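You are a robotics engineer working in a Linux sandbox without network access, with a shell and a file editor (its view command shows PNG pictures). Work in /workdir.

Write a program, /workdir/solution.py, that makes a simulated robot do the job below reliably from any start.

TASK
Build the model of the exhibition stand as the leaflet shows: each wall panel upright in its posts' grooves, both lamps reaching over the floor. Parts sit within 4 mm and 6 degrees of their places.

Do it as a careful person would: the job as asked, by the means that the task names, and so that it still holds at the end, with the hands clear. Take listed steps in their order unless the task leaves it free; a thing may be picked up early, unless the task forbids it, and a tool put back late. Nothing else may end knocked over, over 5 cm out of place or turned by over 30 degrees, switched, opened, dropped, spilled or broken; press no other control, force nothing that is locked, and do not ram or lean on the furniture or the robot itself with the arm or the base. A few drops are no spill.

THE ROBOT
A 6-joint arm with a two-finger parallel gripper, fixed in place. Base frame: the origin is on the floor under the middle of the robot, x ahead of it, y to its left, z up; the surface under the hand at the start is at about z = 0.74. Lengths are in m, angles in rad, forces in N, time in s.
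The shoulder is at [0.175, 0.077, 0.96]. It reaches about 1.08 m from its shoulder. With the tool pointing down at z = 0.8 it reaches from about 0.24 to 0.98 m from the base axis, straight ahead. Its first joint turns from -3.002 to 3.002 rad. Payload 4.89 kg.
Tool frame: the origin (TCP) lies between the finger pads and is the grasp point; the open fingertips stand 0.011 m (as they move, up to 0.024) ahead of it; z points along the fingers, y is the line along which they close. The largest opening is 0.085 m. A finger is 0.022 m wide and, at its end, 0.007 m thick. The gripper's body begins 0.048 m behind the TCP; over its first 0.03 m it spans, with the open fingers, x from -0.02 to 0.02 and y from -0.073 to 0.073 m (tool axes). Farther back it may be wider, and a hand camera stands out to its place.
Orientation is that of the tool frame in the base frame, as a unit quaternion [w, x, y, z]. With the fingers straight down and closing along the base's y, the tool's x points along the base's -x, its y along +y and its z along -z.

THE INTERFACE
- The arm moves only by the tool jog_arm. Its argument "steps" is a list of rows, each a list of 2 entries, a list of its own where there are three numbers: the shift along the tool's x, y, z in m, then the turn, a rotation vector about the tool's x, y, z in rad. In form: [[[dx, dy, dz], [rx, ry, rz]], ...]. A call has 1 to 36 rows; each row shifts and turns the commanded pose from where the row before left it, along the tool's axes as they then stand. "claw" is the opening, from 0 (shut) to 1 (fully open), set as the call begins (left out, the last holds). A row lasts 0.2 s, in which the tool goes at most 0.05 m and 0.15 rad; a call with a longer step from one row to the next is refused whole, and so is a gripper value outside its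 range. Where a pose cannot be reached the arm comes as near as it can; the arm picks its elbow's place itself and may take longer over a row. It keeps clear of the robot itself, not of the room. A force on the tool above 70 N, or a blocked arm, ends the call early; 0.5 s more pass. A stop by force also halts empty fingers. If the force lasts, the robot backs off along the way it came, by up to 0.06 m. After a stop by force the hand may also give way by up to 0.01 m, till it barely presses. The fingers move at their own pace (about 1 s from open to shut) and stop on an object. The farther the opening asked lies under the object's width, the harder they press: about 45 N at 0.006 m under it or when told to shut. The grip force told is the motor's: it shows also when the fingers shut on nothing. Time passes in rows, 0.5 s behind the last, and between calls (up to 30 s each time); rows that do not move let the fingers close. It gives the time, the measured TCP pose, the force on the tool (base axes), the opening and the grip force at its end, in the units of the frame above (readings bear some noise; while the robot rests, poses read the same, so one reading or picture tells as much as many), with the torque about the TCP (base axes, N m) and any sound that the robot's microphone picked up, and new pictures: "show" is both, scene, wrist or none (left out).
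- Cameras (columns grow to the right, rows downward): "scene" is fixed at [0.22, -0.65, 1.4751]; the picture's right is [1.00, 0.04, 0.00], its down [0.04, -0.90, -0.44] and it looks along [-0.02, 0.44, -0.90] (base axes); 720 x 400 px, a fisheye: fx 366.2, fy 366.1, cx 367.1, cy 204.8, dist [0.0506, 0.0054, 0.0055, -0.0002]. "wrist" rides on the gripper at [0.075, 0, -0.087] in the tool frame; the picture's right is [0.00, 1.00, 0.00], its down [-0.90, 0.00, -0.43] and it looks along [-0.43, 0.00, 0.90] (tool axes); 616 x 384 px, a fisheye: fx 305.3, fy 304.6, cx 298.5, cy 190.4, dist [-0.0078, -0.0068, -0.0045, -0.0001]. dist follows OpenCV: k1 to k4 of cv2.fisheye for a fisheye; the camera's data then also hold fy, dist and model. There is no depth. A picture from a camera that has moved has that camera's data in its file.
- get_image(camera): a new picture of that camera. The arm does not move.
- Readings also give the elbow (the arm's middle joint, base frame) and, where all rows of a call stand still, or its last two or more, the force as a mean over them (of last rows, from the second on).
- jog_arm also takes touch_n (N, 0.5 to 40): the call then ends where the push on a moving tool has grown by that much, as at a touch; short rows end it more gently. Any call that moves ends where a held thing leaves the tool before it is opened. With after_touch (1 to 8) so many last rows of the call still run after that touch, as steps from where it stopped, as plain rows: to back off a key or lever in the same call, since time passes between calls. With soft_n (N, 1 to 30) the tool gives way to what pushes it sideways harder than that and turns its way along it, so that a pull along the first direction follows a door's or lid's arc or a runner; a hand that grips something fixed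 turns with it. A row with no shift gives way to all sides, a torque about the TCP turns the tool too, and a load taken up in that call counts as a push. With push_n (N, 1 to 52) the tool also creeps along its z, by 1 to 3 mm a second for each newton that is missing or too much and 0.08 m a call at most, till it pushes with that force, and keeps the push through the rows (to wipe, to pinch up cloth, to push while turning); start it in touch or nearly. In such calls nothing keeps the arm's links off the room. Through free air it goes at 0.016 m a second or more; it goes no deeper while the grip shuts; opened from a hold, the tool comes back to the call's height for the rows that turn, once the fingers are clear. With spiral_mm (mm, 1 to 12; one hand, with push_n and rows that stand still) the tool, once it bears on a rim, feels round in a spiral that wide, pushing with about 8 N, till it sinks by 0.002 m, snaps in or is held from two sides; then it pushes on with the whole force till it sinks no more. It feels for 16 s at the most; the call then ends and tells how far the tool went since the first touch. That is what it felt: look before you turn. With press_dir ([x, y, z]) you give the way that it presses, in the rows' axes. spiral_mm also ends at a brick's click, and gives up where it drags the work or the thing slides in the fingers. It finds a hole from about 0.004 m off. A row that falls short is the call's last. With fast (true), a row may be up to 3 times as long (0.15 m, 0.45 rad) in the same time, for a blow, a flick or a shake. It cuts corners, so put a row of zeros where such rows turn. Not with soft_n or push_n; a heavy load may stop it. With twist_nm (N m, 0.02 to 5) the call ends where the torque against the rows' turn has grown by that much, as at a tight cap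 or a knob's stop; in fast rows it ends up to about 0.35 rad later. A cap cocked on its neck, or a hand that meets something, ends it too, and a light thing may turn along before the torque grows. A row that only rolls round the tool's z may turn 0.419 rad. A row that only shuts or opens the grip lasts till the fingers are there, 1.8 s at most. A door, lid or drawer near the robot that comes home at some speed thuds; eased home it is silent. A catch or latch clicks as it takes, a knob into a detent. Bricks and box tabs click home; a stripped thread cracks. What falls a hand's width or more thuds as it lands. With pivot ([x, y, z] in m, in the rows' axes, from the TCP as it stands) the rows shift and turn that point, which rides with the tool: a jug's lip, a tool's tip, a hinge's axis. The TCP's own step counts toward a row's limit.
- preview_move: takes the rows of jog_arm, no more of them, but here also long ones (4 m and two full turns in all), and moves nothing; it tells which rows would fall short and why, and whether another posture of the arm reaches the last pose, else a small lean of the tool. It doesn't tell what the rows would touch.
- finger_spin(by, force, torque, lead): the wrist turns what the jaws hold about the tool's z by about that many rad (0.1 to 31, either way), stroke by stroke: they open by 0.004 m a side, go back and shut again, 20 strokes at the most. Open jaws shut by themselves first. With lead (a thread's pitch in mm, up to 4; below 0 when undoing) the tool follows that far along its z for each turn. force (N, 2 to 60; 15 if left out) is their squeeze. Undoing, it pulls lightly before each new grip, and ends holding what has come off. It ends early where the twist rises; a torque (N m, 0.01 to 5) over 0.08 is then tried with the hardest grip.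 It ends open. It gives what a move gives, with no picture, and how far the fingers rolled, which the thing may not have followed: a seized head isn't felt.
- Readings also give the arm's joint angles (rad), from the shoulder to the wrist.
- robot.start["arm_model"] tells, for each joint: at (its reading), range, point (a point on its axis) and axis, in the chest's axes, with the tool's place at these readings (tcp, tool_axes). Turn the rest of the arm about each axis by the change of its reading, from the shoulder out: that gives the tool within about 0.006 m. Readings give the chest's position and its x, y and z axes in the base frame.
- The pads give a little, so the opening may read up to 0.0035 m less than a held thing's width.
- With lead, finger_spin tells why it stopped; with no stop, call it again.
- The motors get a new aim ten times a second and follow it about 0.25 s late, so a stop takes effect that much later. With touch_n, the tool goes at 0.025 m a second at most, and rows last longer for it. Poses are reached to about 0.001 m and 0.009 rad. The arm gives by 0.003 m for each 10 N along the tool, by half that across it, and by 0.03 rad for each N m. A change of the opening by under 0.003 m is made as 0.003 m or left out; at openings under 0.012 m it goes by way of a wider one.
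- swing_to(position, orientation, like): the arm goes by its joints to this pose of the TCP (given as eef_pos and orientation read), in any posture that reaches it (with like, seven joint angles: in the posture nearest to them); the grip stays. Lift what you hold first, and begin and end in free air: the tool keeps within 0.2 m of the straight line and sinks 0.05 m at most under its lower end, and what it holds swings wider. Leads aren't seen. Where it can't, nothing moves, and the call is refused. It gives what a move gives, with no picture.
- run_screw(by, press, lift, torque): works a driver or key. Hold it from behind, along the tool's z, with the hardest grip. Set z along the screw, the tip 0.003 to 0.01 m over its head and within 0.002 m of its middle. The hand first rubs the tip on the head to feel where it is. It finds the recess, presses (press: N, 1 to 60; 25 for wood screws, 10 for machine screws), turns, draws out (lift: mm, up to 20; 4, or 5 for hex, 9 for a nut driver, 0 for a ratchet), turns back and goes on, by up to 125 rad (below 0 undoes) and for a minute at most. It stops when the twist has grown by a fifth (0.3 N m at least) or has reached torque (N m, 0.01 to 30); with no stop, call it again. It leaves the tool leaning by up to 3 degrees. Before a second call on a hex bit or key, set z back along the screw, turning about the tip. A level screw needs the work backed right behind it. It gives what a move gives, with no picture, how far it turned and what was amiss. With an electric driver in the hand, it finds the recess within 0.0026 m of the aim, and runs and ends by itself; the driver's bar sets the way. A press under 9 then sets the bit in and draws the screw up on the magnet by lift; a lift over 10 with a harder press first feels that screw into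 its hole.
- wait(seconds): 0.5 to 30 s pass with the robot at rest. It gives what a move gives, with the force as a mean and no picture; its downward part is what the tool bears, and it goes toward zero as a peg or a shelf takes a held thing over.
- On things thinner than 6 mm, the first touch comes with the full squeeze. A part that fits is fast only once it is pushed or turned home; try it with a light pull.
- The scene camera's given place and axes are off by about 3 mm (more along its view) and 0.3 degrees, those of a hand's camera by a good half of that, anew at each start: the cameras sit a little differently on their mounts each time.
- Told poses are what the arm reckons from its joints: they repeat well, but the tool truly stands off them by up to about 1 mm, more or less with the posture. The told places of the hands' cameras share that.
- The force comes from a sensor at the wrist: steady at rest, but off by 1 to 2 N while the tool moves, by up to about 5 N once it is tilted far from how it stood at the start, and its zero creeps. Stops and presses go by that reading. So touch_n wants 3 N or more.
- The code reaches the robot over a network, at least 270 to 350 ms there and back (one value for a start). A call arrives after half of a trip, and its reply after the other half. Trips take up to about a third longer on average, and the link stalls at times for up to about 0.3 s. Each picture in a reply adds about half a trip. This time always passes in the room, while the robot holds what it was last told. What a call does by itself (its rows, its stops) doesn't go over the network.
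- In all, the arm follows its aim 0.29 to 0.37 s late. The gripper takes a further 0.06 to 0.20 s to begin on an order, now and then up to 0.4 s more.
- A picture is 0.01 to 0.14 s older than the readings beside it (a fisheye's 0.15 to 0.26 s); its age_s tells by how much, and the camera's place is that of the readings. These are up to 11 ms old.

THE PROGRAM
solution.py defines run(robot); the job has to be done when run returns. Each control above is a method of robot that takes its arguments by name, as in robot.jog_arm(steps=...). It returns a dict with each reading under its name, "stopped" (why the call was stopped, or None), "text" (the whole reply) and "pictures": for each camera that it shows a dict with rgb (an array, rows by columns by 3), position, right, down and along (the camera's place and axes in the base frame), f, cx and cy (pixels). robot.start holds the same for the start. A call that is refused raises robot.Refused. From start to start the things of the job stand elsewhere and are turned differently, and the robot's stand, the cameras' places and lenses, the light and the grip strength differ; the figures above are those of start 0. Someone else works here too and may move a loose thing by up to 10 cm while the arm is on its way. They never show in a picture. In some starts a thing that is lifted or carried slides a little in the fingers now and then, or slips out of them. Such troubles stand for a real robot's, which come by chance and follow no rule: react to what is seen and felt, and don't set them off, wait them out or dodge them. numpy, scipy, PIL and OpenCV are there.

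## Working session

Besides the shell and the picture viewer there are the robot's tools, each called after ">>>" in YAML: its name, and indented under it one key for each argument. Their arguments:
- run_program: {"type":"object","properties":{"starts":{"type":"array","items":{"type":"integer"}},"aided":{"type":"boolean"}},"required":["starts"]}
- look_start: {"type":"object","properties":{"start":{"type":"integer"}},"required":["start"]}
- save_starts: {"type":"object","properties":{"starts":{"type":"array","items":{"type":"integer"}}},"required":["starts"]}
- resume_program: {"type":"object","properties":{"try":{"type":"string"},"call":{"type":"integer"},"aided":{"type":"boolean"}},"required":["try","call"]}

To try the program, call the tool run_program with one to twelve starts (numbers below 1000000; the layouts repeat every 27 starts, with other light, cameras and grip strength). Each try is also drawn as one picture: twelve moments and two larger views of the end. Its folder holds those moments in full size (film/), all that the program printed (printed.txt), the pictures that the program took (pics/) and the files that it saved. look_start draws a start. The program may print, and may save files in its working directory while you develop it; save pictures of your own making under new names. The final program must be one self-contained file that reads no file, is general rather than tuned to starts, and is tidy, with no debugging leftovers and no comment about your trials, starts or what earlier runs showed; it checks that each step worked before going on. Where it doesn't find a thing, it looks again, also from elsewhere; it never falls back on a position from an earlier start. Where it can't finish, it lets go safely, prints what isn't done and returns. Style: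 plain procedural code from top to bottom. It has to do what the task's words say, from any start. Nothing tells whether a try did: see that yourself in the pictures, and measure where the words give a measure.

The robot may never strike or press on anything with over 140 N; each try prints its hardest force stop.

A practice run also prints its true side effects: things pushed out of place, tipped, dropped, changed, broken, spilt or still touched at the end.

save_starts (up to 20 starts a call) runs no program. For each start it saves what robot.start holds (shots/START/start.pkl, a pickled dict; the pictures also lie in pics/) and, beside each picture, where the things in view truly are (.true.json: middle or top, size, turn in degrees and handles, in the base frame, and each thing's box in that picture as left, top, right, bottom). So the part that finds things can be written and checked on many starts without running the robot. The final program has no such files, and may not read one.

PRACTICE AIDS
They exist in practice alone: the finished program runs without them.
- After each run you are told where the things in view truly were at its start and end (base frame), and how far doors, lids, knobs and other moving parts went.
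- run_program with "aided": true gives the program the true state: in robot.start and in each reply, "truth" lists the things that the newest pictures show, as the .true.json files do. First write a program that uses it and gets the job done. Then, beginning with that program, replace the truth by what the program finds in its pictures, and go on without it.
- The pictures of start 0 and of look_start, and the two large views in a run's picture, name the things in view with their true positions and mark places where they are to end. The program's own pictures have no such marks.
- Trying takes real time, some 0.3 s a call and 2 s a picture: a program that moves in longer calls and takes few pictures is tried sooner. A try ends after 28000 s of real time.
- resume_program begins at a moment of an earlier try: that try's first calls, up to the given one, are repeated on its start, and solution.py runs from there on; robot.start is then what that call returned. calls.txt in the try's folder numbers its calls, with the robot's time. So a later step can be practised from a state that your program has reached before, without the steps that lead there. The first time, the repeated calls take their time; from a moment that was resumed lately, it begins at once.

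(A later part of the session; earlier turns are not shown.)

View /workdir/dev/m.png

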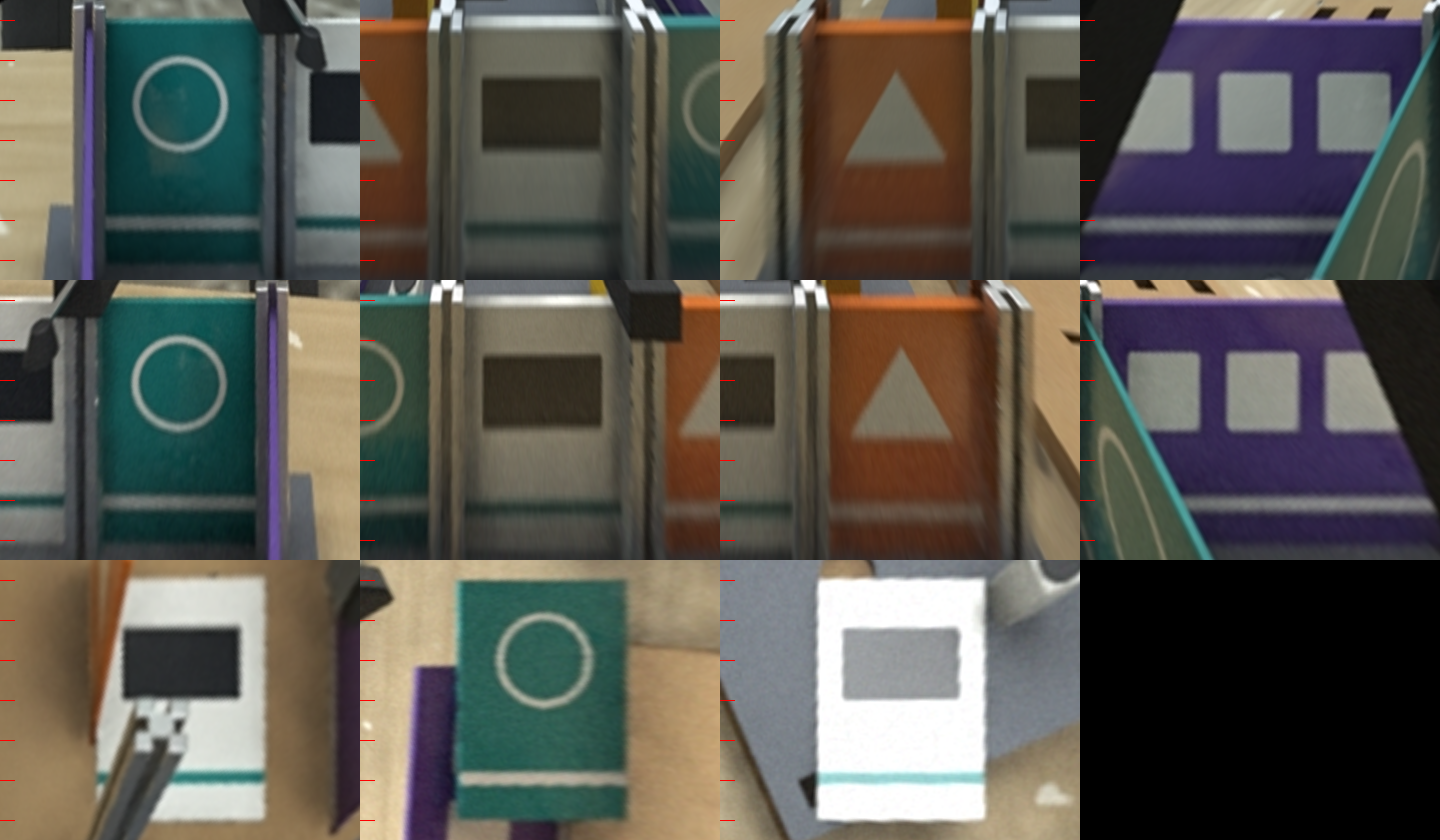

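```bash
cd /workdir/dev; ls src; wc -l src/*; cat src/72_fallen.py src/75_survey.py
```

```text
10_geometry.py
20_parts.py
30_camera.py
40_fit.py
45_search.py
47_calibrate.py
50_arm.py
60_moves.py
65_world.py
70_routes.py
72_fallen.py
75_survey.py
80_grasps.py
85_handle.py
87_ahead.py
90_run.py
  155 src/10_geometry.py
  140 src/20_parts.py
   37 src/30_camera.py
   97 src/40_fit.py
  170 src/45_search.py
   28 src/47_calibrate.py
  144 src/50_arm.py
  103 src/60_moves.py
   63 src/65_world.py
  108 src/70_routes.py
   68 src/72_fallen.py
  250 src/75_survey.py
  123 src/80_grasps.py
  312 src/85_handle.py
  155 src/87_ahead.py
   76 src/90_run.py
 2029 total


# ---------------------------------------------------------------- finding a part that has fallen

ASLANT = (8, 8, 8, 8, 8, 8)


def strange_edges(job, view, without):
    """For twelve directions: how far each pixel lies from an edge of that direction which no known thing explains."""
    channel = np.hypot(*slopes(view)).argmax(2)[..., None]
    across, down = (np.take_along_axis(image, channel, 2)[..., 0] for image in slopes(view))
    edges = cv2.Canny(np.int16(16 * across), np.int16(16 * down), 64, 128, L2gradient=True)
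    for thing in (thing for thing in job.things if thing not in without):
        seen = visible_edges(view, SHAPES[thing.kind], thing.pose, scenery(job, thing, *without))
        for ends in project(view, carry(thing.pose, seen[:, :1] + seen[:, 1:2] * [[-8 * MM], [8 * MM]])):
            cv2.line(edges, *np.int32(ends.round()).tolist(), 0, 3)
    direction = np.arctan2(across, -down) * 12 / np.pi
    return np.array([cv2.distanceTransform(np.uint8((edges == 0) | (abs((direction - k + 6) % 12 - 6) > 1)), cv2.DIST_L2, 3)
                     for k in range(12)])


def edge_merits(view, depth, nearness, points):
    """For many sets of points along edges, each point with a second one just ahead: how near to like edges they lie."""
    pixels, ahead = project(view, points)
    across, down = np.moveaxis(ahead - pixels, -1, 0)
    direction = np.int32(np.arctan2(down, across) * 12 / np.pi + 12.5) % 12
    shown = sample(depth, pixels / 2, cv2.INTER_NEAREST) > np.linalg.norm(points[0] - view["eye"][:3, 3], axis=-1) - 4 * MM
    columns, rows = np.moveaxis(np.int32(pixels + 0.5) * shown[..., None], -1, 0)
    return (nearness[direction, rows, columns] * shown).mean(1)


def tumbled_poses(job, views, form, centre, radius, without):
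    """Poses at any slant that lay a shape on strange edges, but not on the leaflet's print.  They are bred from
    random ones, in which the lowest corner lies between the bench and the height of the floor."""
    def merits_of(places, axes):
        lowest = job.level + np.abs(axes[:, 2]) @ (form["high"] - form["low"]) / 2
        places[:, 2] = np.clip(places[:, 2], lowest, lowest + 0.032)
        points = places[:, None] + probes[:, None] @ axes.transpose(0, 2, 1)
        return sum(edge_merits(*sight, points) for sight in zip(views, depths, nearnesses))

    leaflet = [(SHAPES[thing.kind]["solids"], thing.pose) for thing in spare(job, "leaflet")]
    depths = [depth_map(view, scenery(job, *without)) for view in views]
    depths = [depth * ((depth < depth_map(view, leaflet)) | (depth > 8)) for view, depth in zip(views, depths)]
    distances = [strange_edges(job, view, without) for view in views]
    edges = job.chance.permutation(form["edges"])[:40]
    probes = np.array([edges[:, 0], edges[:, 0] + 0.1 * MM * edges[:, 1]]) - middle_of(form)
    spots = job.bench.spots[np.linalg.norm((job.bench.spots - centre)[:, :2], axis=1) < radius]
    places = job.chance.choice(spots, int(3e5 * radius) // 5000 * 5000) if len(spots) else np.tile(centre, (5000, 1))
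    places = places + job.chance.uniform(-0.006, 0.006, places.shape) + np.outer(job.chance.uniform(0, 0.12, len(places)), Z)
    axes = Rotation.from_quat(job.chance.normal(size=(len(places), 4))).as_matrix()
    for count, size in zip(np.geomspace(2000, 50, 20).astype(int), np.geomspace(1, 0.12, 20)):
        nearnesses = [near - 0.7 * near.mean(0) for near in (np.exp(-far / (14 * float(size))) for far in distances)]
        merits = np.concatenate([merits_of(places[k:k + 5000], axes[k:k + 5000]) for k in range(0, len(places), 5000)])
        places, axes, merits = (values[np.argsort(-merits)[:count]] for values in (places, axes, merits))
        for _ in range(6000 // count):
            shifted = places + job.chance.normal(0, 0.012 * size, places.shape)
            turned = Rotation.from_rotvec(job.chance.normal(0, 0.2 * size, places.shape)).as_matrix() @ axes
            new = merits_of(shifted, turned)
            better = new > merits
            places[better], axes[better], merits[better] = shifted[better], turned[better], new[better]
    return [pose(*pair) @ pose(-middle_of(form)) for pair in zip(places, axes)]


def rate_fallen(views, form, T, spread, others):
    """Like judge, but colours are less sure in a part that has fallen, and one that hardly shows counts for little."""
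    T, agreement, count = fit(views, form, T, spread, others, pose(carry(T, middle_of(form))), (6, 4, 2.5, 1.5))
    shown = min(count / (0.5 * len(form["edges"])), 1)
    return 0 if overlaps(form, T, others) else agreement * (shown ** 2 * colour_match(views, form, T, others)) ** 0.25, T


# ---------------------------------------------------------------- looking round

PANELS = [kind for kind in PARTS if kind.endswith("panel")]
SURE, FAINT = 0.55, 0.33
LOOSE = ["beam", "counter", "tower", "table", "plinth", "lamp", "lamp"]


def look_from(job, goals, count=99):
    """Pictures from the first of these poses to which there is a way."""
    views = []
    for goal in goals:
        if len(views) < count:
            try:
                views.append(snap(job, way_to(job, goal, FULL_OPENING), **({} if job.held else {"claw": 1})))
            except Trouble:
                continue
    return views


def look_at(job, point, distance, count):
    """Pictures of a point from several sides."""
    goals = []
    for side, tilt in ((0, 0.1), (1.2, 0.1), (-1.2, 0.1), (0, 0.55), (0.6, 0.55), (-0.6, 0.55), (0, -0.3), (0, 0.9)):
        T = upright_tool((0, 0, 0), bearing_of(job, point)[1] + side, tilt)
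        T = moved(T, point - carry(T @ job.mount, Z * distance))
        if room(job, [T], hand_boxes(FULL_OPENING), obstacles_but(job))[0] > 20 * MM:
            goals.append(T)
    return look_from(job, goals, count)


def look_over_bench(job, turned=0.0):
    """Two rows of pictures across the bench, on both sides of the floor."""
    radius, bearing = bearing_of(job, job.floor.pose[:3, 3])
    far = np.clip(radius + 0.07, 0.62, 0.79)
    stations = [(radius - 0.17, bearing + side / radius, 1.15) for side in (-0.33, 0, 0.33)]
    stations += [(far, bearing + side / far, 1.09) for side in (0.44, 0.22, 0, -0.22, -0.44)]
    return look_from(job, [upright_tool(polar(job, r, b, z), b + turned) for r, b, z in stations])


def best_in(job, views, kind, centre, radius, without=(), rest=np.eye(4)):
    """The rating and the pose of the best match for a kind of thing on the bench round a centre."""
    if not views:
        return 0, None
    quarters = {"lamp": (0, 1, 2, 3), "floor": (0, 2), "leaflet": (0, 2), "panel rack": (0, 1), "counter": (0, 1)}
    return search(views, SHAPES[kind], rest, np.r_[centre[:2], job.level], radius, scenery(job, *without),
                  quarters.get(kind, (0,)) if rest[2, 2] > 0.9 else (0, 1, 2, 3))


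def best_anyhow(job, views, kind, centre, radius, without):
    """Like best_in, but a part may also lie on its side, on the floor, or at any slant."""
    best = best_in(job, views, kind, centre, radius, without)
    if best[0] > GOOD or kind not in PARTS or not views:
        return best
    form, others, rests = SHAPES[kind], scenery(job, *without), rests_of(kind)
    rests = rests[1:] + [moved(rest, Z * FLOOR_TOP * MM) for rest in rests]
    found = [best] + [best_in(job, views, kind, centre, radius, without, rest) for rest in rests]
    best = best_of([rate_fallen(views, form, T, (1, 1, 1, 0.1, 0.1, 1), others) for rating, T in found if rating]
                   + [rate_fallen(views, form, T, ASLANT, others)
                      for T in tumbled_poses(job, views, form, centre, radius, without)])
    for way in itertools.product((4 * MM, -4 * MM, 8 * MM, -8 * MM), range(3)):
        best = best_of([best, rate_fallen(views, form, best[1] @ pose(way[0] * np.eye(3)[way[1]]), ASLANT, others)])
    return best


def find_floor(job):
    """Looks ahead and to both sides till the floor shows."""
    bearing = bearing_of(job, job.tool[:3, 3])[1]
    glide(job, line(job.aim, moved(job.aim, Z * max(1.15 - job.aim[2, 3], 0))), claw=1)
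    for side, radius in itertools.product((0, 0.7, -0.7, 1.4, -1.4, 2.1, -2.1), (0.5, 0.62)):
        for view in look_from(job, [upright_tool(polar(job, radius, bearing + side, 1.2), bearing + side, 0.1)]):
            view["gain"] = bench_gain(view["rgb"])
            rating, T = best_in(job, [view], "floor", carry(view["eye"], Z * 0.55), 0.6)
            if rating > 0.35:
                job.floor = Thing("floor", T)
                job.things.append(job.floor)
                return
    raise Trouble("the floor is not to be seen")


def calibration_views(job):
    """Close pictures of the floor with the hand turned and tilted in several ways."""
    middle = job.floor.pose[:3, 3] * (1, 1, 0) + Z * (job.level + 0.23)
    goals = []
    for side, tilt, back in ((0, 0, 0.05), (0, 0.45, 0.12), (1.57, 0, 0.04), (1.57, -0.5, -0.12),
                             (-1.57, 0, 0.04), (-1.57, -0.5, -0.12), (2.7, 0, 0.04)):
        heading = bearing_of(job, middle)[1] + side
        goals.append(upright_tool(middle - back * turn(Z * heading)[:3, 0], heading, tilt))
    return look_from(job, goals)


def confirm(job, thing, views, *without):
    """Fits a thing where it is believed to be; gives the share of its edges that agree, and its pose.
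    A panel leans to either side in its rack, so it is fitted from several leans."""
    form, others, T = SHAPES[thing.kind], scenery(job, thing, *without), thing.pose
    if thing.kind in PANELS and thing.seat is None:
        slot = flat_pose(*carry(T, Z * 0.012), yaw_of(T))
        found = [fit(views, form, slot @ turn(X * lean * DEG) @ pose(-Z * 0.012), (2, 1, 1, 1, 0.3, 1), others, slot,
                     (6, 3, 1.5)) for lean in range(-4, 5)]
        T, agreement, _ = max(found, key=lambda f: f[1] * np.sqrt(colour_match(views, form, f[0], others) + 0.02))
    else:
        lean = 0.1 if thing.seat is None and thing.kind in LOOSE and T[2, 2] > 0.999 else 0.7
        T, agreement, _ = fit(views, form, T, (3, 3, 1, lean, lean, 6), others, None, (10, 6, 3, 1.5))
    return agreement, T


def note_posts(job, views, rack):
    """Notes the posts' rack with the posts in its holes; gives how well they show."""
    posts = [Thing("post", rack @ seat(x, y, 4)) for x, y in POST_RACK_HOLES]
    job.things += [Thing("post rack", rack), *posts]
    return np.mean([confirm(job, post, views)[0] for post in posts])


def note_panels(job, views, rack):
    """Notes the panels' rack with the panels in the slots where their colours show; gives how well they show."""
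    panels = [Thing("white panel", rack @ seat(0, y, 4)) for y in PANEL_RACK_SLOTS]
    job.things += [Thing("panel rack", rack), *panels]
    match = {(panel, kind): colour_match(views, SHAPES[kind], panel.pose, scenery(job, panel))
             for panel in panels for kind in PANELS}
    order = max(itertools.permutations(PANELS), key=lambda kinds: sum(match[pair] for pair in zip(panels, kinds)))
    for panel, kind in zip(panels, order):
        panel.kind = kind
    agreements = []
    for panel in panels:
        agreement, panel.pose = confirm(job, panel, views)
        agreements.append(agreement)
    return np.mean(agreements)


def note_rack(job, views, kind):
    """Notes a rack with all that stands in it; gives how well that shows.
    Its holes repeat, so it is also tried one hole further to each side."""
    form, fill, shifts = {"post rack": ("filled post rack", note_posts, (50 * X, 50 * Y)),
                          "panel rack": ("panel rack", note_panels, (60 * Y,))}[kind]
    rating, found = best_in(job, views, form, job.floor.pose[:3, 3], 0.65)
    if not rating:
        return 0
    racks = [found] + [judge(views, SHAPES[form], found @ pose(way * shift * MM), UPRIGHT, scenery(job))[1]
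                       for shift in shifts for way in (1, -1)]
    known, rated = job.things, []
    for rack in racks:
        job.things = list(known)
        rated.append((fill(job, views, rack), job.things))
    shown, job.things = best_of(rated)
    return shown


def note(job, views, kind, least):
    """Adds a thing of this kind to what is known, if the views show one well enough."""
    known = list(job.things)
    if kind.endswith("rack"):
        shown = note_rack(job, views, kind) > least + 0.2
    else:
        rating, T = best_in(job, views, kind, job.floor.pose[:3, 3], 0.65)
        job.things.append(Thing(kind, T))
        shown = rating > least + 0.12 * (kind == "leaflet")
    if not shown:
        job.things = known


def map_bench(job, views):
    """Notes where the bench is: where the views show a colour as warm as round the floor, or a thing stands."""
    grid = square_grid(job.floor.pose[:3, 3], 4 * MM, 160)
    total, count = 0, 1e-6
    for view in views:
        pixels, distance = project(view, grid), np.linalg.norm(grid - view["eye"][:3, 3], axis=-1)
        shown = sample(depth_map(view, scenery(job)), pixels / 2, cv2.INTER_NEAREST) > distance
        total, count = total + shown[..., None] * sample(view["rgb"], pixels) * job.gain, count + shown
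    light, red, blue = np.moveaxis(tones(total / count[..., None]), -1, 0)
    near = (np.linalg.norm(grid - job.floor.pose[:3, 3], axis=-1) < 0.22) & (count > 0.5)
    bench = (red - blue > np.median((red - blue)[near]) - 0.07) & (light > np.median(light[near]) - 0.3)
    for thing in job.things:
        footprint = (carry(thing.pose, SHAPES[thing.kind]["corners"]) - grid[0, 0])[:, :2] / (4 * MM)
        bench = cv2.fillConvexPoly(np.uint8(bench), cv2.convexHull(np.int32(footprint.round())), 1)
    bench = cv2.erode(np.uint8(binary_fill_holes(cv2.medianBlur(bench, 7))), np.ones((7, 7)), borderValue=0)
    job.bench = SimpleNamespace(mask=bench, corner=grid[0, 0], spots=grid[::3, ::3][bench[::3, ::3] > 0])


def on_bench(job, kind, poses):
    """For each pose, whether such a thing would stand wholly on the bench."""
    corners = np.array([carry(T, SHAPES[kind]["corners"]) for T in poses])
    return sample(job.bench.mask, (corners - job.bench.corner)[..., :2] / (4 * MM), cv2.INTER_NEAREST).all(1)


def missing(job):
    kinds = ["leaflet", "post rack", "panel rack"] + LOOSE
    for thing in job.things:
        if thing.kind in kinds:
            kinds.remove(thing.kind)
    return kinds


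def note_missing(job, views):
    """Searches the views for all that has not been found yet, then further views taken with the hand turned."""
    for turned, least in ((0, 0.33), (1.2, 0.29), (-1.2, 0.24)):
        more = look_over_bench(job, turned) if turned and missing(job) else []
        for kind in missing(job):
            note(job, views + more, kind, least)


def survey(job):
    """Finds the floor, sets the camera's mount right on it, and notes all else on the bench."""
    find_floor(job)
    views = look_over_bench(job)
    if not views:
        raise Trouble("the arm does not get over the bench")
    job.gain = slate_gain(views, job.floor.pose)
    for view in views:
        view["gain"] = job.gain
    rating, T = best_in(job, views, "floor", job.floor.pose[:3, 3], 0.15, [job.floor])
    if rating > 0.25:
        set_floor(job, T)
    floor, correction = calibrate(views + calibration_views(job), job.floor.pose)
    job.mount, job.level = job.mount @ correction, floor[2, 3]
    set_floor(job, floor)
    note_missing(job, views)
    map_bench(job, views)


def sits_at(part, T):
    """Whether a pose that was seen bears out the part's seat."""
    corners = SHAPES[part.kind]["corners"]
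    raised = (carry(T, corners) - carry(part.pose, corners))[:, 2]
    return np.abs(raised).max() < 4 * MM and np.linalg.norm((T - part.pose)[:2, 3]) < 3.5 * MM


def find_again(job, thing):
    """Looks for a thing from several sides: at its place, near that place, then all over the bench."""
    thing.doubtful = True
    gone = [thing] + [part for part in job.things if thing is job.floor and part.seat is not None]
    middle = carry(thing.pose, middle_of(SHAPES[thing.kind]))
    views = look_at(job, middle, 0.35, 3)
    agreement, T = confirm(job, thing, views, *gone) if views else (0, None)
    if agreement < SURE:
        rating, found = best_anyhow(job, views, thing.kind, middle, 0.2, gone)
        if max(rating, agreement) < FAINT:
            views = look_over_bench(job, job.chance.uniform(-1, 1))
            rating, found = best_anyhow(job, views, thing.kind, job.floor.pose[:3, 3], 0.65, gone)
        if max(rating, agreement) < FAINT:
            raise Trouble(f"the {thing.kind} is not to be seen")
        if rating > max(0.85 * agreement, FAINT):
            T = found
    if thing.kind == "post":
        flipped = T @ turned_about(middle_of(SHAPES["post"]), X * np.pi)
        T = max(T, flipped, key=lambda U: 2 * U[2, 2] + bearing_of(job, U[:3, 3])[0])
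    if thing.seat is not None and not sits_at(thing, T):
        thing.seat = None
    thing.pose, thing.doubtful = T, False
    set_floor(job, job.floor.pose)
```

```bash
cd /workdir/dev; cat src/85_handle.py
```

```text
# ---------------------------------------------------------------- taking a part

def claw_for(opening):
    return float(np.clip(opening / FULL_OPENING, 0, 1))


def feel(job, goal, force, step, **options):
    """Goes straight to the goal and stops at a touch.  Tells whether it arrived."""
    return jog(job, line(job.aim, goal, step), touch_n=force, **options)


def approach(job, part, grasp):
    """Brings the open fingers before the part and makes sure that it is still there.
    One picture tells little of a post's distance, so that is left as its rack gives it."""
    for least in (SURE, 0.35):
        view = snap(job, way_to(job, backed_off(part.pose @ grasp.taking), grasp.opening), claw=claw_for(grasp.opening))
        agreement, T = confirm(job, part, [view])
        if part.kind == "post" and depth_in_rack(job, part.pose):
            T = moved(part.pose, job.tool[:3, 1] * ((T - part.pose)[:3, 3] @ job.tool[:3, 1]))
        if agreement > least:
            part.pose = T
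            return
        was, middle = part.pose, middle_of(SHAPES[part.kind])
        find_again(job, part)
        if np.abs(carry(was, middle) - carry(part.pose, middle)).max() > 3 * MM:
            break
        part.pose = was
    raise Trouble(f"the {part.kind} was not where it had been")


def take(job, plan):
    """Grasps the plan's part and lifts it out."""
    part, grasp = plan.part, plan.grasp
    approach(job, part, grasp)
    target = part.pose @ grasp.taking
    job.bad_grasps.append(target)
    glide(job, line(job.aim, backed_off(target, BACK_OFF - 0.005)))
    part.doubtful = True
    if not feel(job, target, 5, 4 * MM):
        glide(job, line(job.aim, backed_off(target), 0.01))
        raise Trouble(f"the fingers met something on their way to the {part.kind}")
    settle_aim(job)
    jog(job, [job.aim], claw=0)
    play = min(2.5 * MM, grasp.width / 2)
    if not grasp.width - play < job.width < grasp.span + play:
        jog(job, [job.aim], claw=claw_for(grasp.opening))
        glide(job, line(job.aim, backed_off(target), 0.01))
        raise Trouble(f"the fingers did not get the {part.kind}")
    offset = inverse(target) @ job.tool
    job.held, job.grasp, part.doubtful = part, grasp, False
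    tool = grasp.taking if job.width > (grasp.width + grasp.span) / 2 else grasp.tool
    job.hold = job.first_hold = inverse(tool @ pose(offset[:3, 3] * (1, 0, 1)) @ turn(turn_vector(offset) * Y))
    glide(job, line(job.aim, moved(job.aim, way_out(job, part)), 0.008))


# ---------------------------------------------------------------- measuring a held part and its seat

def likely_slides(view, form, T, pinch, others, swing, farthest):
    """Poses that a held shape may have come to by sliding, mostly downwards, and turning between the pads.
    Each has its merit: how many of the shape's edges it lays on edges of the picture."""
    points, leverage, _, _ = edge_offsets(view, visible_edges(view, form, T, others), T, 1)
    telling = 1 - (unit(leverage) @ pinch[:3, 1]) ** 2
    chosen = np.argsort(-telling * np.random.default_rng(0).uniform(0.5, 1, len(points)))[:60]
    across = unit(project(view, points[chosen] + 1e-5 * unit(leverage[chosen])) - project(view, points[chosen]))
    down, angles = unit(-pinch[2, :3] * (1, 0, 1)), np.arange(-12, 12.1, 0.4)
    turned = np.array([carry(turn(Y * angle * DEG) @ inverse(pinch), points[chosen]) for angle in angles])
    found = []
    for band in np.arange(-4.8, farthest, 2.4):
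        drop, side = np.transpose(list(itertools.product(band + np.array([-0.8, 0, 0.8]), np.arange(-4.8, 4.9, 0.8))))
        shifts = (np.outer(drop, down) + np.outer(side, np.cross(Y, down))) * MM
        pixels = project(view, carry(pinch, turned[:, None] + shifts[:, None]))
        slope = sum(sample(image, pixels) * across[:, k, None] for k, image in enumerate(slopes(view)))
        merit = np.minimum(np.linalg.norm(slope, axis=-1) / 10, 1) @ unit(telling[chosen] + 0.1) ** 2
        merit -= 0.01 / swing * abs(angles[:, None]) + 0.04 * abs(side) + np.interp(drop, (-6, 0, 4, 40), (0.2, 0, 0.085, 0.14))
        j, k = np.unravel_index(merit.argmax(), merit.shape)
        found.append((merit[j, k], twisted(pinch, np.r_[shifts[k], Y * angles[j] * DEG]) @ T))
    return sorted(found, key=lambda pair: -pair[0])[:6]


def measure_hold(job, view, former, farthest):
    """Measures how the held part sits between the fingers, if it may have slid so many mm from a former hold.
    Long parts swing there more readily than others."""
    form, pinch = SHAPES[job.held.kind], job.tool @ pose(Z * (fingertip_ahead(job.width) - 0.008))
    others, swing = scenery(job, job.held), 0.7 if PARTS[job.held.kind].end else 0.25
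    T = fit([view], form, job.tool @ former, (0.3, 0.6, 0.3, 0.2, 0.1, 0.2), others, pinch)[0]
    fits = [(merit, *fit([view], form, slid, (1, 0.3, 1, 0.1, swing, 0.1), others, pinch, (2.5, 1.5, 1.5)))
            for merit, slid in likely_slides(view, form, T, pinch, others, swing, farthest)]
    _, T, agreement, _ = max(fits, key=lambda found: found[0] + found[2] / 2)
    job.hold = inverse(job.tool) @ T
    return agreement


def lengthwise_slide(job, view):
    """How far the held beam has slid along its length, or 0 if its measured hold explains the picture as well.
    Where neither of its ends shows, this is the middle of the stretch that is possible."""
    def merit(hold):
        _, agreement, count = fit([view], SHAPES["beam"], job.tool @ hold, (2, 0.6, 1, 0.2, 0.5, 0.2),
                                  scenery(job, job.held), job.tool, (6, 3, 1.5))
        return agreement * count

    slides = np.arange(-0.1, 0.101, 0.004)
    merits = np.array([merit(job.first_hold @ pose(X * slide)) for slide in slides])
    return 0 if merit(job.hold) >= 0.85 * merits.max() else slides[merits >= 0.9 * merits.max()].mean()


def measure_floor(job, view, place):
    """Sets the floor's pose right for the neighbourhood of a seat; False if the picture does not bear it out."""
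    set_floor(job, job.floor.pose)
    fits = [fit([view], SHAPES["floor"], job.floor.pose, (2, 2, 1, 0.1, 0.1, 0.5), scenery(job, job.floor),
                pose((job.floor.pose @ place)[:3, 3]), reaches) for reaches in ((2.5, 1.5, 1.5), (8, 4, 2.5, 1.5))]
    floor, agreement, _ = max(fits, key=lambda found: found[1])
    if agreement > 0.5:
        job.floor.pose = floor
        settle_parts(job)
    return agreement > 0.5


def measure_seat(job, view, kind, place):
    """Where a seat lies in this picture, going by the tops of the posts that are to bear the part."""
    goal, top = job.floor.pose @ place, SHAPES["post"]["high"] * Z
    shifts = []
    for post in job.things:
        if post.kind == "post" and post.seat is not None and place[2, 3] > (FLOOR_TOP - 1) * MM:
            along, across, _ = np.abs((inverse(place) @ post.seat)[:3, 3])
            if along < SHAPES[kind]["high"][0] + 8 * MM and across < 8 * MM:
                T = fit([view], SHAPES["post"], post.pose, (0.6, 0.6, 0.3, 0.2, 0.2, 1), scenery(job, post),
                        post.pose @ pose(top), (2.5, 1.5))[0]
                shifts.append(carry(T, top) - carry(post.pose, top))
    return moved(goal, np.mean(shifts or [Z], axis=0) * (1, 1, 0))


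# ---------------------------------------------------------------- putting a part in

def steer(job, wanted):
    """Brings the held part's underside to the wanted pose.  The arm moves by whole millimetres and
    half degrees, so a slight lean has to make up the fractions."""
    leans = list(itertools.product((0, -1, 1), (0, -1, 1), [0])) if PARTS[job.held.kind].end == 0 else [(0, 0, 0)]
    glide(job, line(job.aim, wanted @ inverse(job.hold), 0.008))
    expected = job.tool
    for _ in range(3):
        part = job.tool @ job.hold
        twist = turn_vector(wanted @ inverse(part)) / (0.5 * DEG)
        options = []
        for lean in leans:
            step = turned_about(job.tool[:3, 3], (twist.round() + lean) * 0.5 * DEG)
            miss = (wanted - step @ part)[:3, 3] / MM
            options.append((np.linalg.norm((miss - miss.round())[:2]) + 0.06 * np.abs(lean).sum(),
                            moved(step, miss.round() * MM)))
        left, step = min(options, key=lambda pair: pair[0])
        if np.linalg.norm((wanted - part)[:2, 3]) / MM < max(left + 0.15, 0.3) and abs(twist[2]) < 0.7:
            break
        aim = step @ between(expected, job.tool, 0.5) @ inverse(expected) @ job.aim
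        expected = step @ job.tool
        jog(job, [aim])


def height_over(job, goal):
    """How far the held part's underside lies over the goal, at its lowest and at its highest."""
    corners = SHAPES[job.held.kind]["corners"]
    wanted = carry(goal, corners)[:, 2]
    heights = (carry(job.tool @ job.hold, corners)[:, 2] - wanted)[wanted < wanted.min() + 2 * MM]
    return heights.min(), heights.max()


def lowest_seat(kind):
    """How far under its goal a part may still be seated.  One that sits on posts can also pass beside them."""
    return -6 * MM if kind in ("lamp", "beam") else -20 * MM


def poke(job, goal, depth):
    """Lowers the held part straight down; True if it comes to sit at the goal.  A panel that catches on
    a post turns between the fingers before that can be felt, so its entry is checked in a picture."""
    def lower_to(height, force, step):
        return feel(job, moved(job.aim, Z * (height - height_over(job, goal)[1])), force, step)

    if depth > 0.015 and not lower_to(depth - 4 * MM, 4, MM):
        return False
    if job.held.kind in PANELS:
        measure_hold(job, snap(job), job.hold, 3)
        if height_over(job, goal)[1] > depth - 2 * MM:
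            return False
    if depth > 0.015:
        lower_to(4 * MM, 7, 3 * MM)
    if lower_to(lowest_seat(job.held.kind), 5 if depth < 0.008 else 8, MM):
        return False
    if job.held.kind == "post" and 2.5 * MM < height_over(job, goal)[1] < depth - 4 * MM:
        lower_to(-6 * MM, 18, MM)
    return np.mean(height_over(job, goal)) < np.clip(depth / 4, 2.5 * MM, 5 * MM)


def comes_free(job, rise, unloaded):
    """Draws the held part up bit by bit; False as soon as it sticks."""
    for T in line(job.aim, moved(job.aim, Z * rise), 2 * MM):
        jog(job, [T])
        if job.reply["contact_force"][2] < unloaded - 4.5:
            return False
    return True


def try_to_seat(job, goal, depth, attempt):
    """One try at the goal, aimed a little differently each time.  After a miss the part is lifted clear again,
    unless it has wedged in its seat: then it is pushed on, and slides home once it is let go."""
    dither = np.r_[job.chance.normal(0, min(0.12 * attempt, 0.7) * MM, 2), 0]
    if not feel(job, moved(goal, Z * (depth + HOVER)) @ inverse(job.hold), 5, 4 * MM):
        glide(job, [moved(job.aim, Z * HOVER)])
        return False
    steer(job, moved(goal, Z * (depth + 3 * MM) + dither))
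    start, unloaded = job.aim[2, 3], job.reply["contact_force"][2]
    if poke(job, goal, depth):
        return True
    entered = lowest_seat(job.held.kind) + 2 * MM < height_over(job, goal)[1] < depth - 4 * MM
    if entered and not (depth > 0.015 and comes_free(job, start - job.aim[2, 3], unloaded)):
        feel(job, moved(job.aim, -Z * (height_over(job, goal)[1] + 6 * MM)), 25, MM)
        return True
    rise = max(start - job.aim[2, 3], depth - height_over(job, goal)[0]) + HOVER + 0.02 * PARTS[job.held.kind].end
    glide(job, line(job.aim, moved(job.aim, Z * rise), 0.008))
    return False


def sighting_pose(job, goal, depth):
    """A tool pose just over the goal, and if there is room, so far aside that the part leaves it in view."""
    over = moved(goal, Z * depth) @ inverse(job.hold)
    boxes, obstacles = laden_boxes(job.width, job.held.kind, job.hold), obstacles_but(job, job.held)
    aside = job.chance.choice((-1, 1)) * job.chance.uniform(0.015, 0.02) * (depth > 0.008)
    for side, height in ((aside, 0.02), (-aside, 0.02), (aside, HOVER), (-aside, HOVER), (0, 0.02), (0, HOVER)):
        T = moved(over, Z * height + side * over[:3, 1])
        if room(job, [T, moved(over, Z * height)], boxes, obstacles).min() > 4 * MM:
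            break
    return T


def hover(job, goal, depth):
    """Brings the held part close over the goal, measures its hold there and gives the picture.
    A part that has slid hangs lower, so the last of the way is felt."""
    sight = sighting_pose(job, goal, depth)
    if apart(job.aim, sight)[0] > 0.05:
        above = lifts(job, sight, laden_boxes(job.width, job.held.kind, job.hold), obstacles_but(job, job.held))
        glide(job, way_to(job, above[min(1, len(above) - 1)]))
    view = snap(job, [] if feel(job, sight, 5, 4 * MM) else [moved(job.aim, Z * 0.012)])
    measure_hold(job, view, job.first_hold, 45)
    slide = lengthwise_slide(job, view) if job.held.kind == "beam" else 0
    if abs(slide) > 3 * MM:
        job.hold = job.first_hold = job.first_hold @ pose(X * slide)
        raise Trouble("the beam has slid along between the fingers")
    return view


def put_in(job, place):
    """Carries the held part to its seat and works it in."""
    kind, depth = job.held.kind, PARTS[job.held.kind].depth
    for attempt in range(14):
        view = hover(job, job.floor.pose @ place, depth)
        if not measure_floor(job, view, place):
            find_again(job, job.floor)
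        elif try_to_seat(job, measure_seat(job, view, kind, place), depth, attempt):
            return
    raise Trouble(f"the {kind} does not go in")


def let_go(job):
    """Opens the fingers a little and draws them off the part; gives a picture of it."""
    job.held.doubtful, job.held = True, None
    jog(job, [job.aim], claw=claw_for(job.grasp.opening))
    return snap(job, line(job.aim, backed_off(job.aim), 0.01))


def set_down(job, goal):
    """Stands the held part on the bench, or back in its rack, and lets go."""
    part, depth = job.held, depth_in_rack(job, goal)
    for attempt in range(20 if depth else 2):
        hover(job, goal, depth)
        if try_to_seat(job, goal, depth, attempt):
            break
    else:
        feel(job, moved(job.aim, -Z * 0.05), 4, 2 * MM)
    part.pose, part.seat = goal, None
    agreement, T = confirm(job, part, [let_go(job)])
    if agreement > SURE:
        part.pose, part.doubtful = T, False


def build_in(job, plan, place):
    """Takes a part, puts it on its seat and checks it.  It stays doubtful unless the picture shows it there;
    the beam always does, for the picture shows only one of its ends."""
    part = plan.part
    take(job, plan)
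    put_in(job, place @ plan.spin)
    job.bad_grasps.pop()
    part.seat = place @ plan.spin
    settle_parts(job)
    view = let_go(job)
    measure_floor(job, view, part.seat)
    agreement, T = confirm(job, part, [view])
    part.doubtful = agreement < SURE or not sits_at(part, T) or part.kind == "beam"


def free_hand(job):
    """After a failed step: a part that is still held goes back to where it came from.
    One that has slipped out is looked for first under the hand: where it came from, on a seat or on the bench."""
    part, here = job.held, job.tool @ job.hold
    if has_hold(job):
        set_down(job, part.pose)
        return
    if np.linalg.norm((here - part.pose)[:2, 3]) > 5 * MM:
        part.pose = flat_pose(*here[:2, 3], job.level, yaw_of(here))
    for kind, place in open_tasks(job):
        if kind == part.kind and np.linalg.norm((job.floor.pose @ place - here)[:2, 3]) < 5 * MM:
            part.seat = place
    settle_parts(job)
    part.doubtful, job.held = True, None
```

```bash
cd /workdir/dev; cat src/87_ahead.py src/90_run.py
```

```text
# ---------------------------------------------------------------- thinking ahead

HARD = 5
FLOOR_HOOKS = seat(1.7, -40.2, 22, -6.3)


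def easiest(job, parts, goal, depth):
    return next(ranked_plans(job, parts, goal, depth), SimpleNamespace(part=parts[0], cost=np.inf))


def imagined(job, shift):
    """A copy of what is known, with the floor shifted."""
    later = copy.copy(job)
    later.things = [copy.copy(thing) for thing in job.things]
    later.floor = later.things[job.things.index(job.floor)]
    set_floor(later, moved(job.floor.pose, shift))
    return later


def rehearse(later, tasks):
    """Builds on in an imagined world.  Gives each goal with its easiest plan, before the part is put there."""
    for kind, place in tasks:
        if spare(later, kind):
            goal = later.floor.pose @ place
            plan = easiest(later, spare(later, kind), goal, PARTS[kind].depth)
            yield goal, plan
            plan.part.seat, plan.part.pose = place, goal


def gaps_round(kind, poses, obstacles):
    """For each pose, the room between such a thing and the obstacles."""
    return np.min([gaps(np.array(poses) @ T, np.tile(half, (len(poses), 1)), obstacles)
                   for T, half in outline_boxes(kind, np.eye(4))], axis=0)


def in_floors_way(job, shift):
    """The things that the floor would come too near to, if it were shifted."""
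    things = []
    for thing in job.things:
        before, after = gaps_round("floor", [job.floor.pose, moved(job.floor.pose, shift)],
                                   outline_boxes(thing.kind, thing.pose))
        if thing is not job.floor and after < min(before - MM, (12 if thing.kind in LOOSE else 4) * MM):
            things.append(thing)
    return things


def floor_shift(job, tasks):
    """A short shift of the bare floor towards the robot, if its far seats are hard to reach; else zero."""
    def costs(shift):
        later = imagined(job, shift)
        later.things = [thing for thing in later.things if thing.kind not in LOOSE]
        return np.minimum([plan.cost for _, plan in rehearse(later, tasks)] + [0], 4 * HARD)

    def effort(shift):
        things = in_floors_way(job, shift)
        if any(thing.kind not in LOOSE for thing in things) or not on_bench(job, "floor", [moved(job.floor.pose, shift)]):
            return np.inf
        return costs(shift).sum() + len(things)

    none = np.zeros(3)
    if job.floor_drawn or any(thing.seat is not None for thing in job.things) or costs(none).max() < HARD:
        return none
    bearing = bearing_of(job, job.floor.pose[:3, 3])[1]
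    shifts = [-length * turn(Z * (bearing + side))[:3, 0] for length in (0.03, 0.044) for side in (0, -0.35, 0.35)]
    return min([none] + shifts, key=effort)


def free_spots(job, later, part, twin):
    """Poses on the bench that are free for a part both now and later, the roomiest first.
    One that has fallen over may also be laid down another way."""
    rests = [np.eye(4)] if is_upright(part.pose) else rests_of(part.kind)
    places = job.chance.permutation([spot for spot in job.bench.spots if bearing_of(job, spot)[0] < 0.85])
    poses = np.array([flat_pose(*place[:2], job.level, job.chance.uniform(-np.pi, np.pi)) @ job.chance.choice(rests)
                      for place in places for _ in range(12 if part.kind == "beam" else 1)])
    poses = poses[on_bench(job, part.kind, poses)]
    free = gaps_round(part.kind, poses, obstacles_but(job, part)[1:] + obstacles_but(later, twin)[1:])
    merit = free - 0.1 * np.maximum([bearing_of(job, T[:3, 3])[0] - 0.72 for T in poses], 0)
    return [poses[k] for k in np.argsort(-merit, kind="stable") if free[k] > 10 * MM]


def plan_aside(job, part, later, twin, goal, bound):
    """A plan and a spot to set a part down on, from where it will cost less than the bound to bring to its goal."""
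    obstacles, shift = obstacles_but(job, part), way_out(job, part)
    if all(hand_strain(job, grasp, part.pose @ grasp.taking, shift, obstacles) == np.inf
           for grasp in grasps_of(part.kind, not is_upright(part.pose))):
        return None
    rated = []
    for twin.pose in free_spots(job, later, part, twin)[:40]:
        cost = easiest(later, [twin], goal, PARTS[part.kind].depth).cost
        if cost < bound:
            rated.append((cost + easiest(job, [part], twin.pose, 0).cost, twin.pose))
    twin.pose = part.pose
    for cost, spot in sorted(rated, key=lambda pair: pair[0])[:5]:
        plan = choose_plan(job, [part], spot, 0) if cost < np.inf else None
        if plan:
            return plan, spot @ plan.spin
    return None


def stands_free(job, part):
    return part.kind not in PANELS and not depth_in_rack(job, part.pose)


def make_room(job, tasks, shift, in_the_way):
    """Sets aside the first part that is in the way, or that would be hard to get at when its turn comes.
    Tells whether there was one."""
    later = imagined(job, shift)
    for goal, plan in rehearse(later, tasks):
        part = job.things[later.things.index(plan.part)]
        if part in in_the_way or (stands_free(job, part) and plan.cost > HARD):
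            found = plan_aside(job, part, later, plan.part, goal, np.inf if part in in_the_way else plan.cost - 2)
            if found:
                plan, spot = found
                take(job, plan)
                set_down(job, spot @ turn(Z * yaw_of(plan.grasp.tool @ job.hold)))
                job.bad_grasps.pop()
                return True
    return False


def hook_grips(job, shift):
    """Tool poses in the floor's frame with the open fingertips on the bottoms of two pockets."""
    for tilt, heading in itertools.product(np.radians((0, 20, 30)), (np.pi / 2, -np.pi / 2)):
        corner = turn(Z * heading)[:3, 0] * (14 * np.sin(tilt) - 11) * MM
        grip = FLOOR_HOOKS @ upright_tool(corner, heading, tilt) @ pose((-0.011, 0, -fingertip_ahead(FULL_OPENING)))
        poses = [moved(job.floor.pose @ grip, shift * share + Z * height) for share in (0, 1) for height in (0, 0.04)]
        yield strain(job, poses, hand_boxes(FULL_OPENING), obstacles_but(job, job.floor)) + 4 * tilt, grip


def draw_floor(job, shift):
    """Sets the fingers into the pockets of the table and the counter, grips what is between and draws the floor."""
    grip = min(hook_grips(job, shift), key=lambda pair: pair[0])[1]
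    for attempt in range(8):
        view = snap(job, way_to(job, moved(job.floor.pose @ grip, Z * 0.035), FULL_OPENING), claw=1)
        if not measure_floor(job, view, FLOOR_HOOKS):
            job.floor.doubtful = True
            return
        target = moved(job.floor.pose @ grip, np.r_[job.chance.normal(0, min(0.4 * attempt, 1.2) * MM, 2), 0])
        glide(job, line(job.aim, moved(target, Z * 0.012), 0.008))
        feel(job, moved(target, -Z * 3 * MM), 5, MM)
        if job.tool[2, 3] < target[2, 3] + 3 * MM:
            job.floor_drawn = job.floor.doubtful = True
            jog(job, [moved(job.aim, Z * (job.tool[2, 3] + 0.5 * MM - job.aim[2, 3]))])
            jog(job, [job.aim], claw=0.8)
            start = job.tool[:3, 3]
            feel(job, moved(job.aim, shift), 35, 4 * MM)
            set_floor(job, moved(job.floor.pose, job.tool[:3, 3] - start))
            jog(job, [job.aim], claw=1)
        glide(job, line(job.aim, moved(job.aim, Z * 0.035), 0.008))
        if job.floor_drawn:
            return
    job.floor_drawn = True
    raise Trouble("the fingers do not get into the floor's pockets")


# ---------------------------------------------------------------- the job

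def neighbours(job, part):
    """The posts and loose parts that stand close to a part, the nearest first."""
    near = [(gaps_round(part.kind, [part.pose], outline_boxes(thing.kind, thing.pose))[0], thing)
            for thing in job.things if thing is not part and thing.seat is None and thing.kind in LOOSE + ["post"]]
    return [thing for gap, thing in sorted(near, key=lambda pair: pair[0]) if gap < 0.05]


def do_next(job):
    """Does the one thing that is due: clears up after a failed step, makes room, or builds in the next part."""
    tasks, doubtful = open_tasks(job), [thing for thing in job.things if thing.doubtful]
    if job.held:
        return free_hand(job)
    if doubtful:
        return find_again(job, doubtful[0])
    kind, place = tasks[0]
    if not spare(job, kind):
        note_missing(job, look_over_bench(job, job.chance.uniform(-0.6, 0.6)))
    if not spare(job, kind):
        raise Trouble(f"the {kind} is not to be seen")
    shift = floor_shift(job, tasks)
    if make_room(job, tasks, shift, in_floors_way(job, shift)):
        return None
    if np.any(shift):
        return draw_floor(job, shift)
    parts = [part for part in spare(job, kind) if not is_upright(part.pose)][:1] or spare(job, kind)
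    plan = choose_plan(job, parts, job.floor.pose @ place, PARTS[kind].depth)
    if plan:
        return build_in(job, plan, place)
    if not any(make_room(job, tasks, shift, [thing]) for thing in neighbours(job, parts[0])):
        raise Trouble(f"there is no way to bring the {kind} to its place")
    return None


def build(job):
    """Goes on till all is built and checked, or till several tries in a row have led no further."""
    outcomes, fewest = [], np.inf
    while open_tasks(job) or any(thing.doubtful for thing in job.things):
        if len(open_tasks(job)) < fewest:
            outcomes, fewest = [], len(open_tasks(job))
        try:
            do_next(job)
            outcomes.append(None)
        except (Trouble, job.robot.Refused) as trouble:
            print(f"Trouble: {trouble}.")
            outcomes.append(str(trouble))
        if len(outcomes) > 24 or (outcomes[-1] and outcomes.count(outcomes[-1]) > 4):
            return


def withdraw(job):
    """Puts down what is still held and takes the hand up, clear of everything."""
    if job.held:
        try:
            free_hand(job)
        except Trouble:
            if job.held:
                feel(job, moved(job.aim, Z * (job.level - job.aim[2, 3])), 4, 4 * MM)
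                let_go(job)
    radius, bearing = bearing_of(job, (job.floor.pose if job.floor else job.aim)[:3, 3])
    glide(job, way_to(job, upright_tool(polar(job, max(radius - 0.17, 0.4), bearing, 1.15), bearing)))


def run(robot):
    job = begin(robot)
    for stage in (survey, build, withdraw):
        try:
            if stage is not build or job.bench:
                stage(job)
        except (Trouble, robot.Refused) as trouble:
            print(f"Trouble: {trouble}.")
    undone = [kind for kind, _ in open_tasks(job)] + [t.kind for t in job.things if t.doubtful and t.seat is not None]
    print("Not done: " + ", ".join(undone) + "." if undone else "The stand is built.")
```

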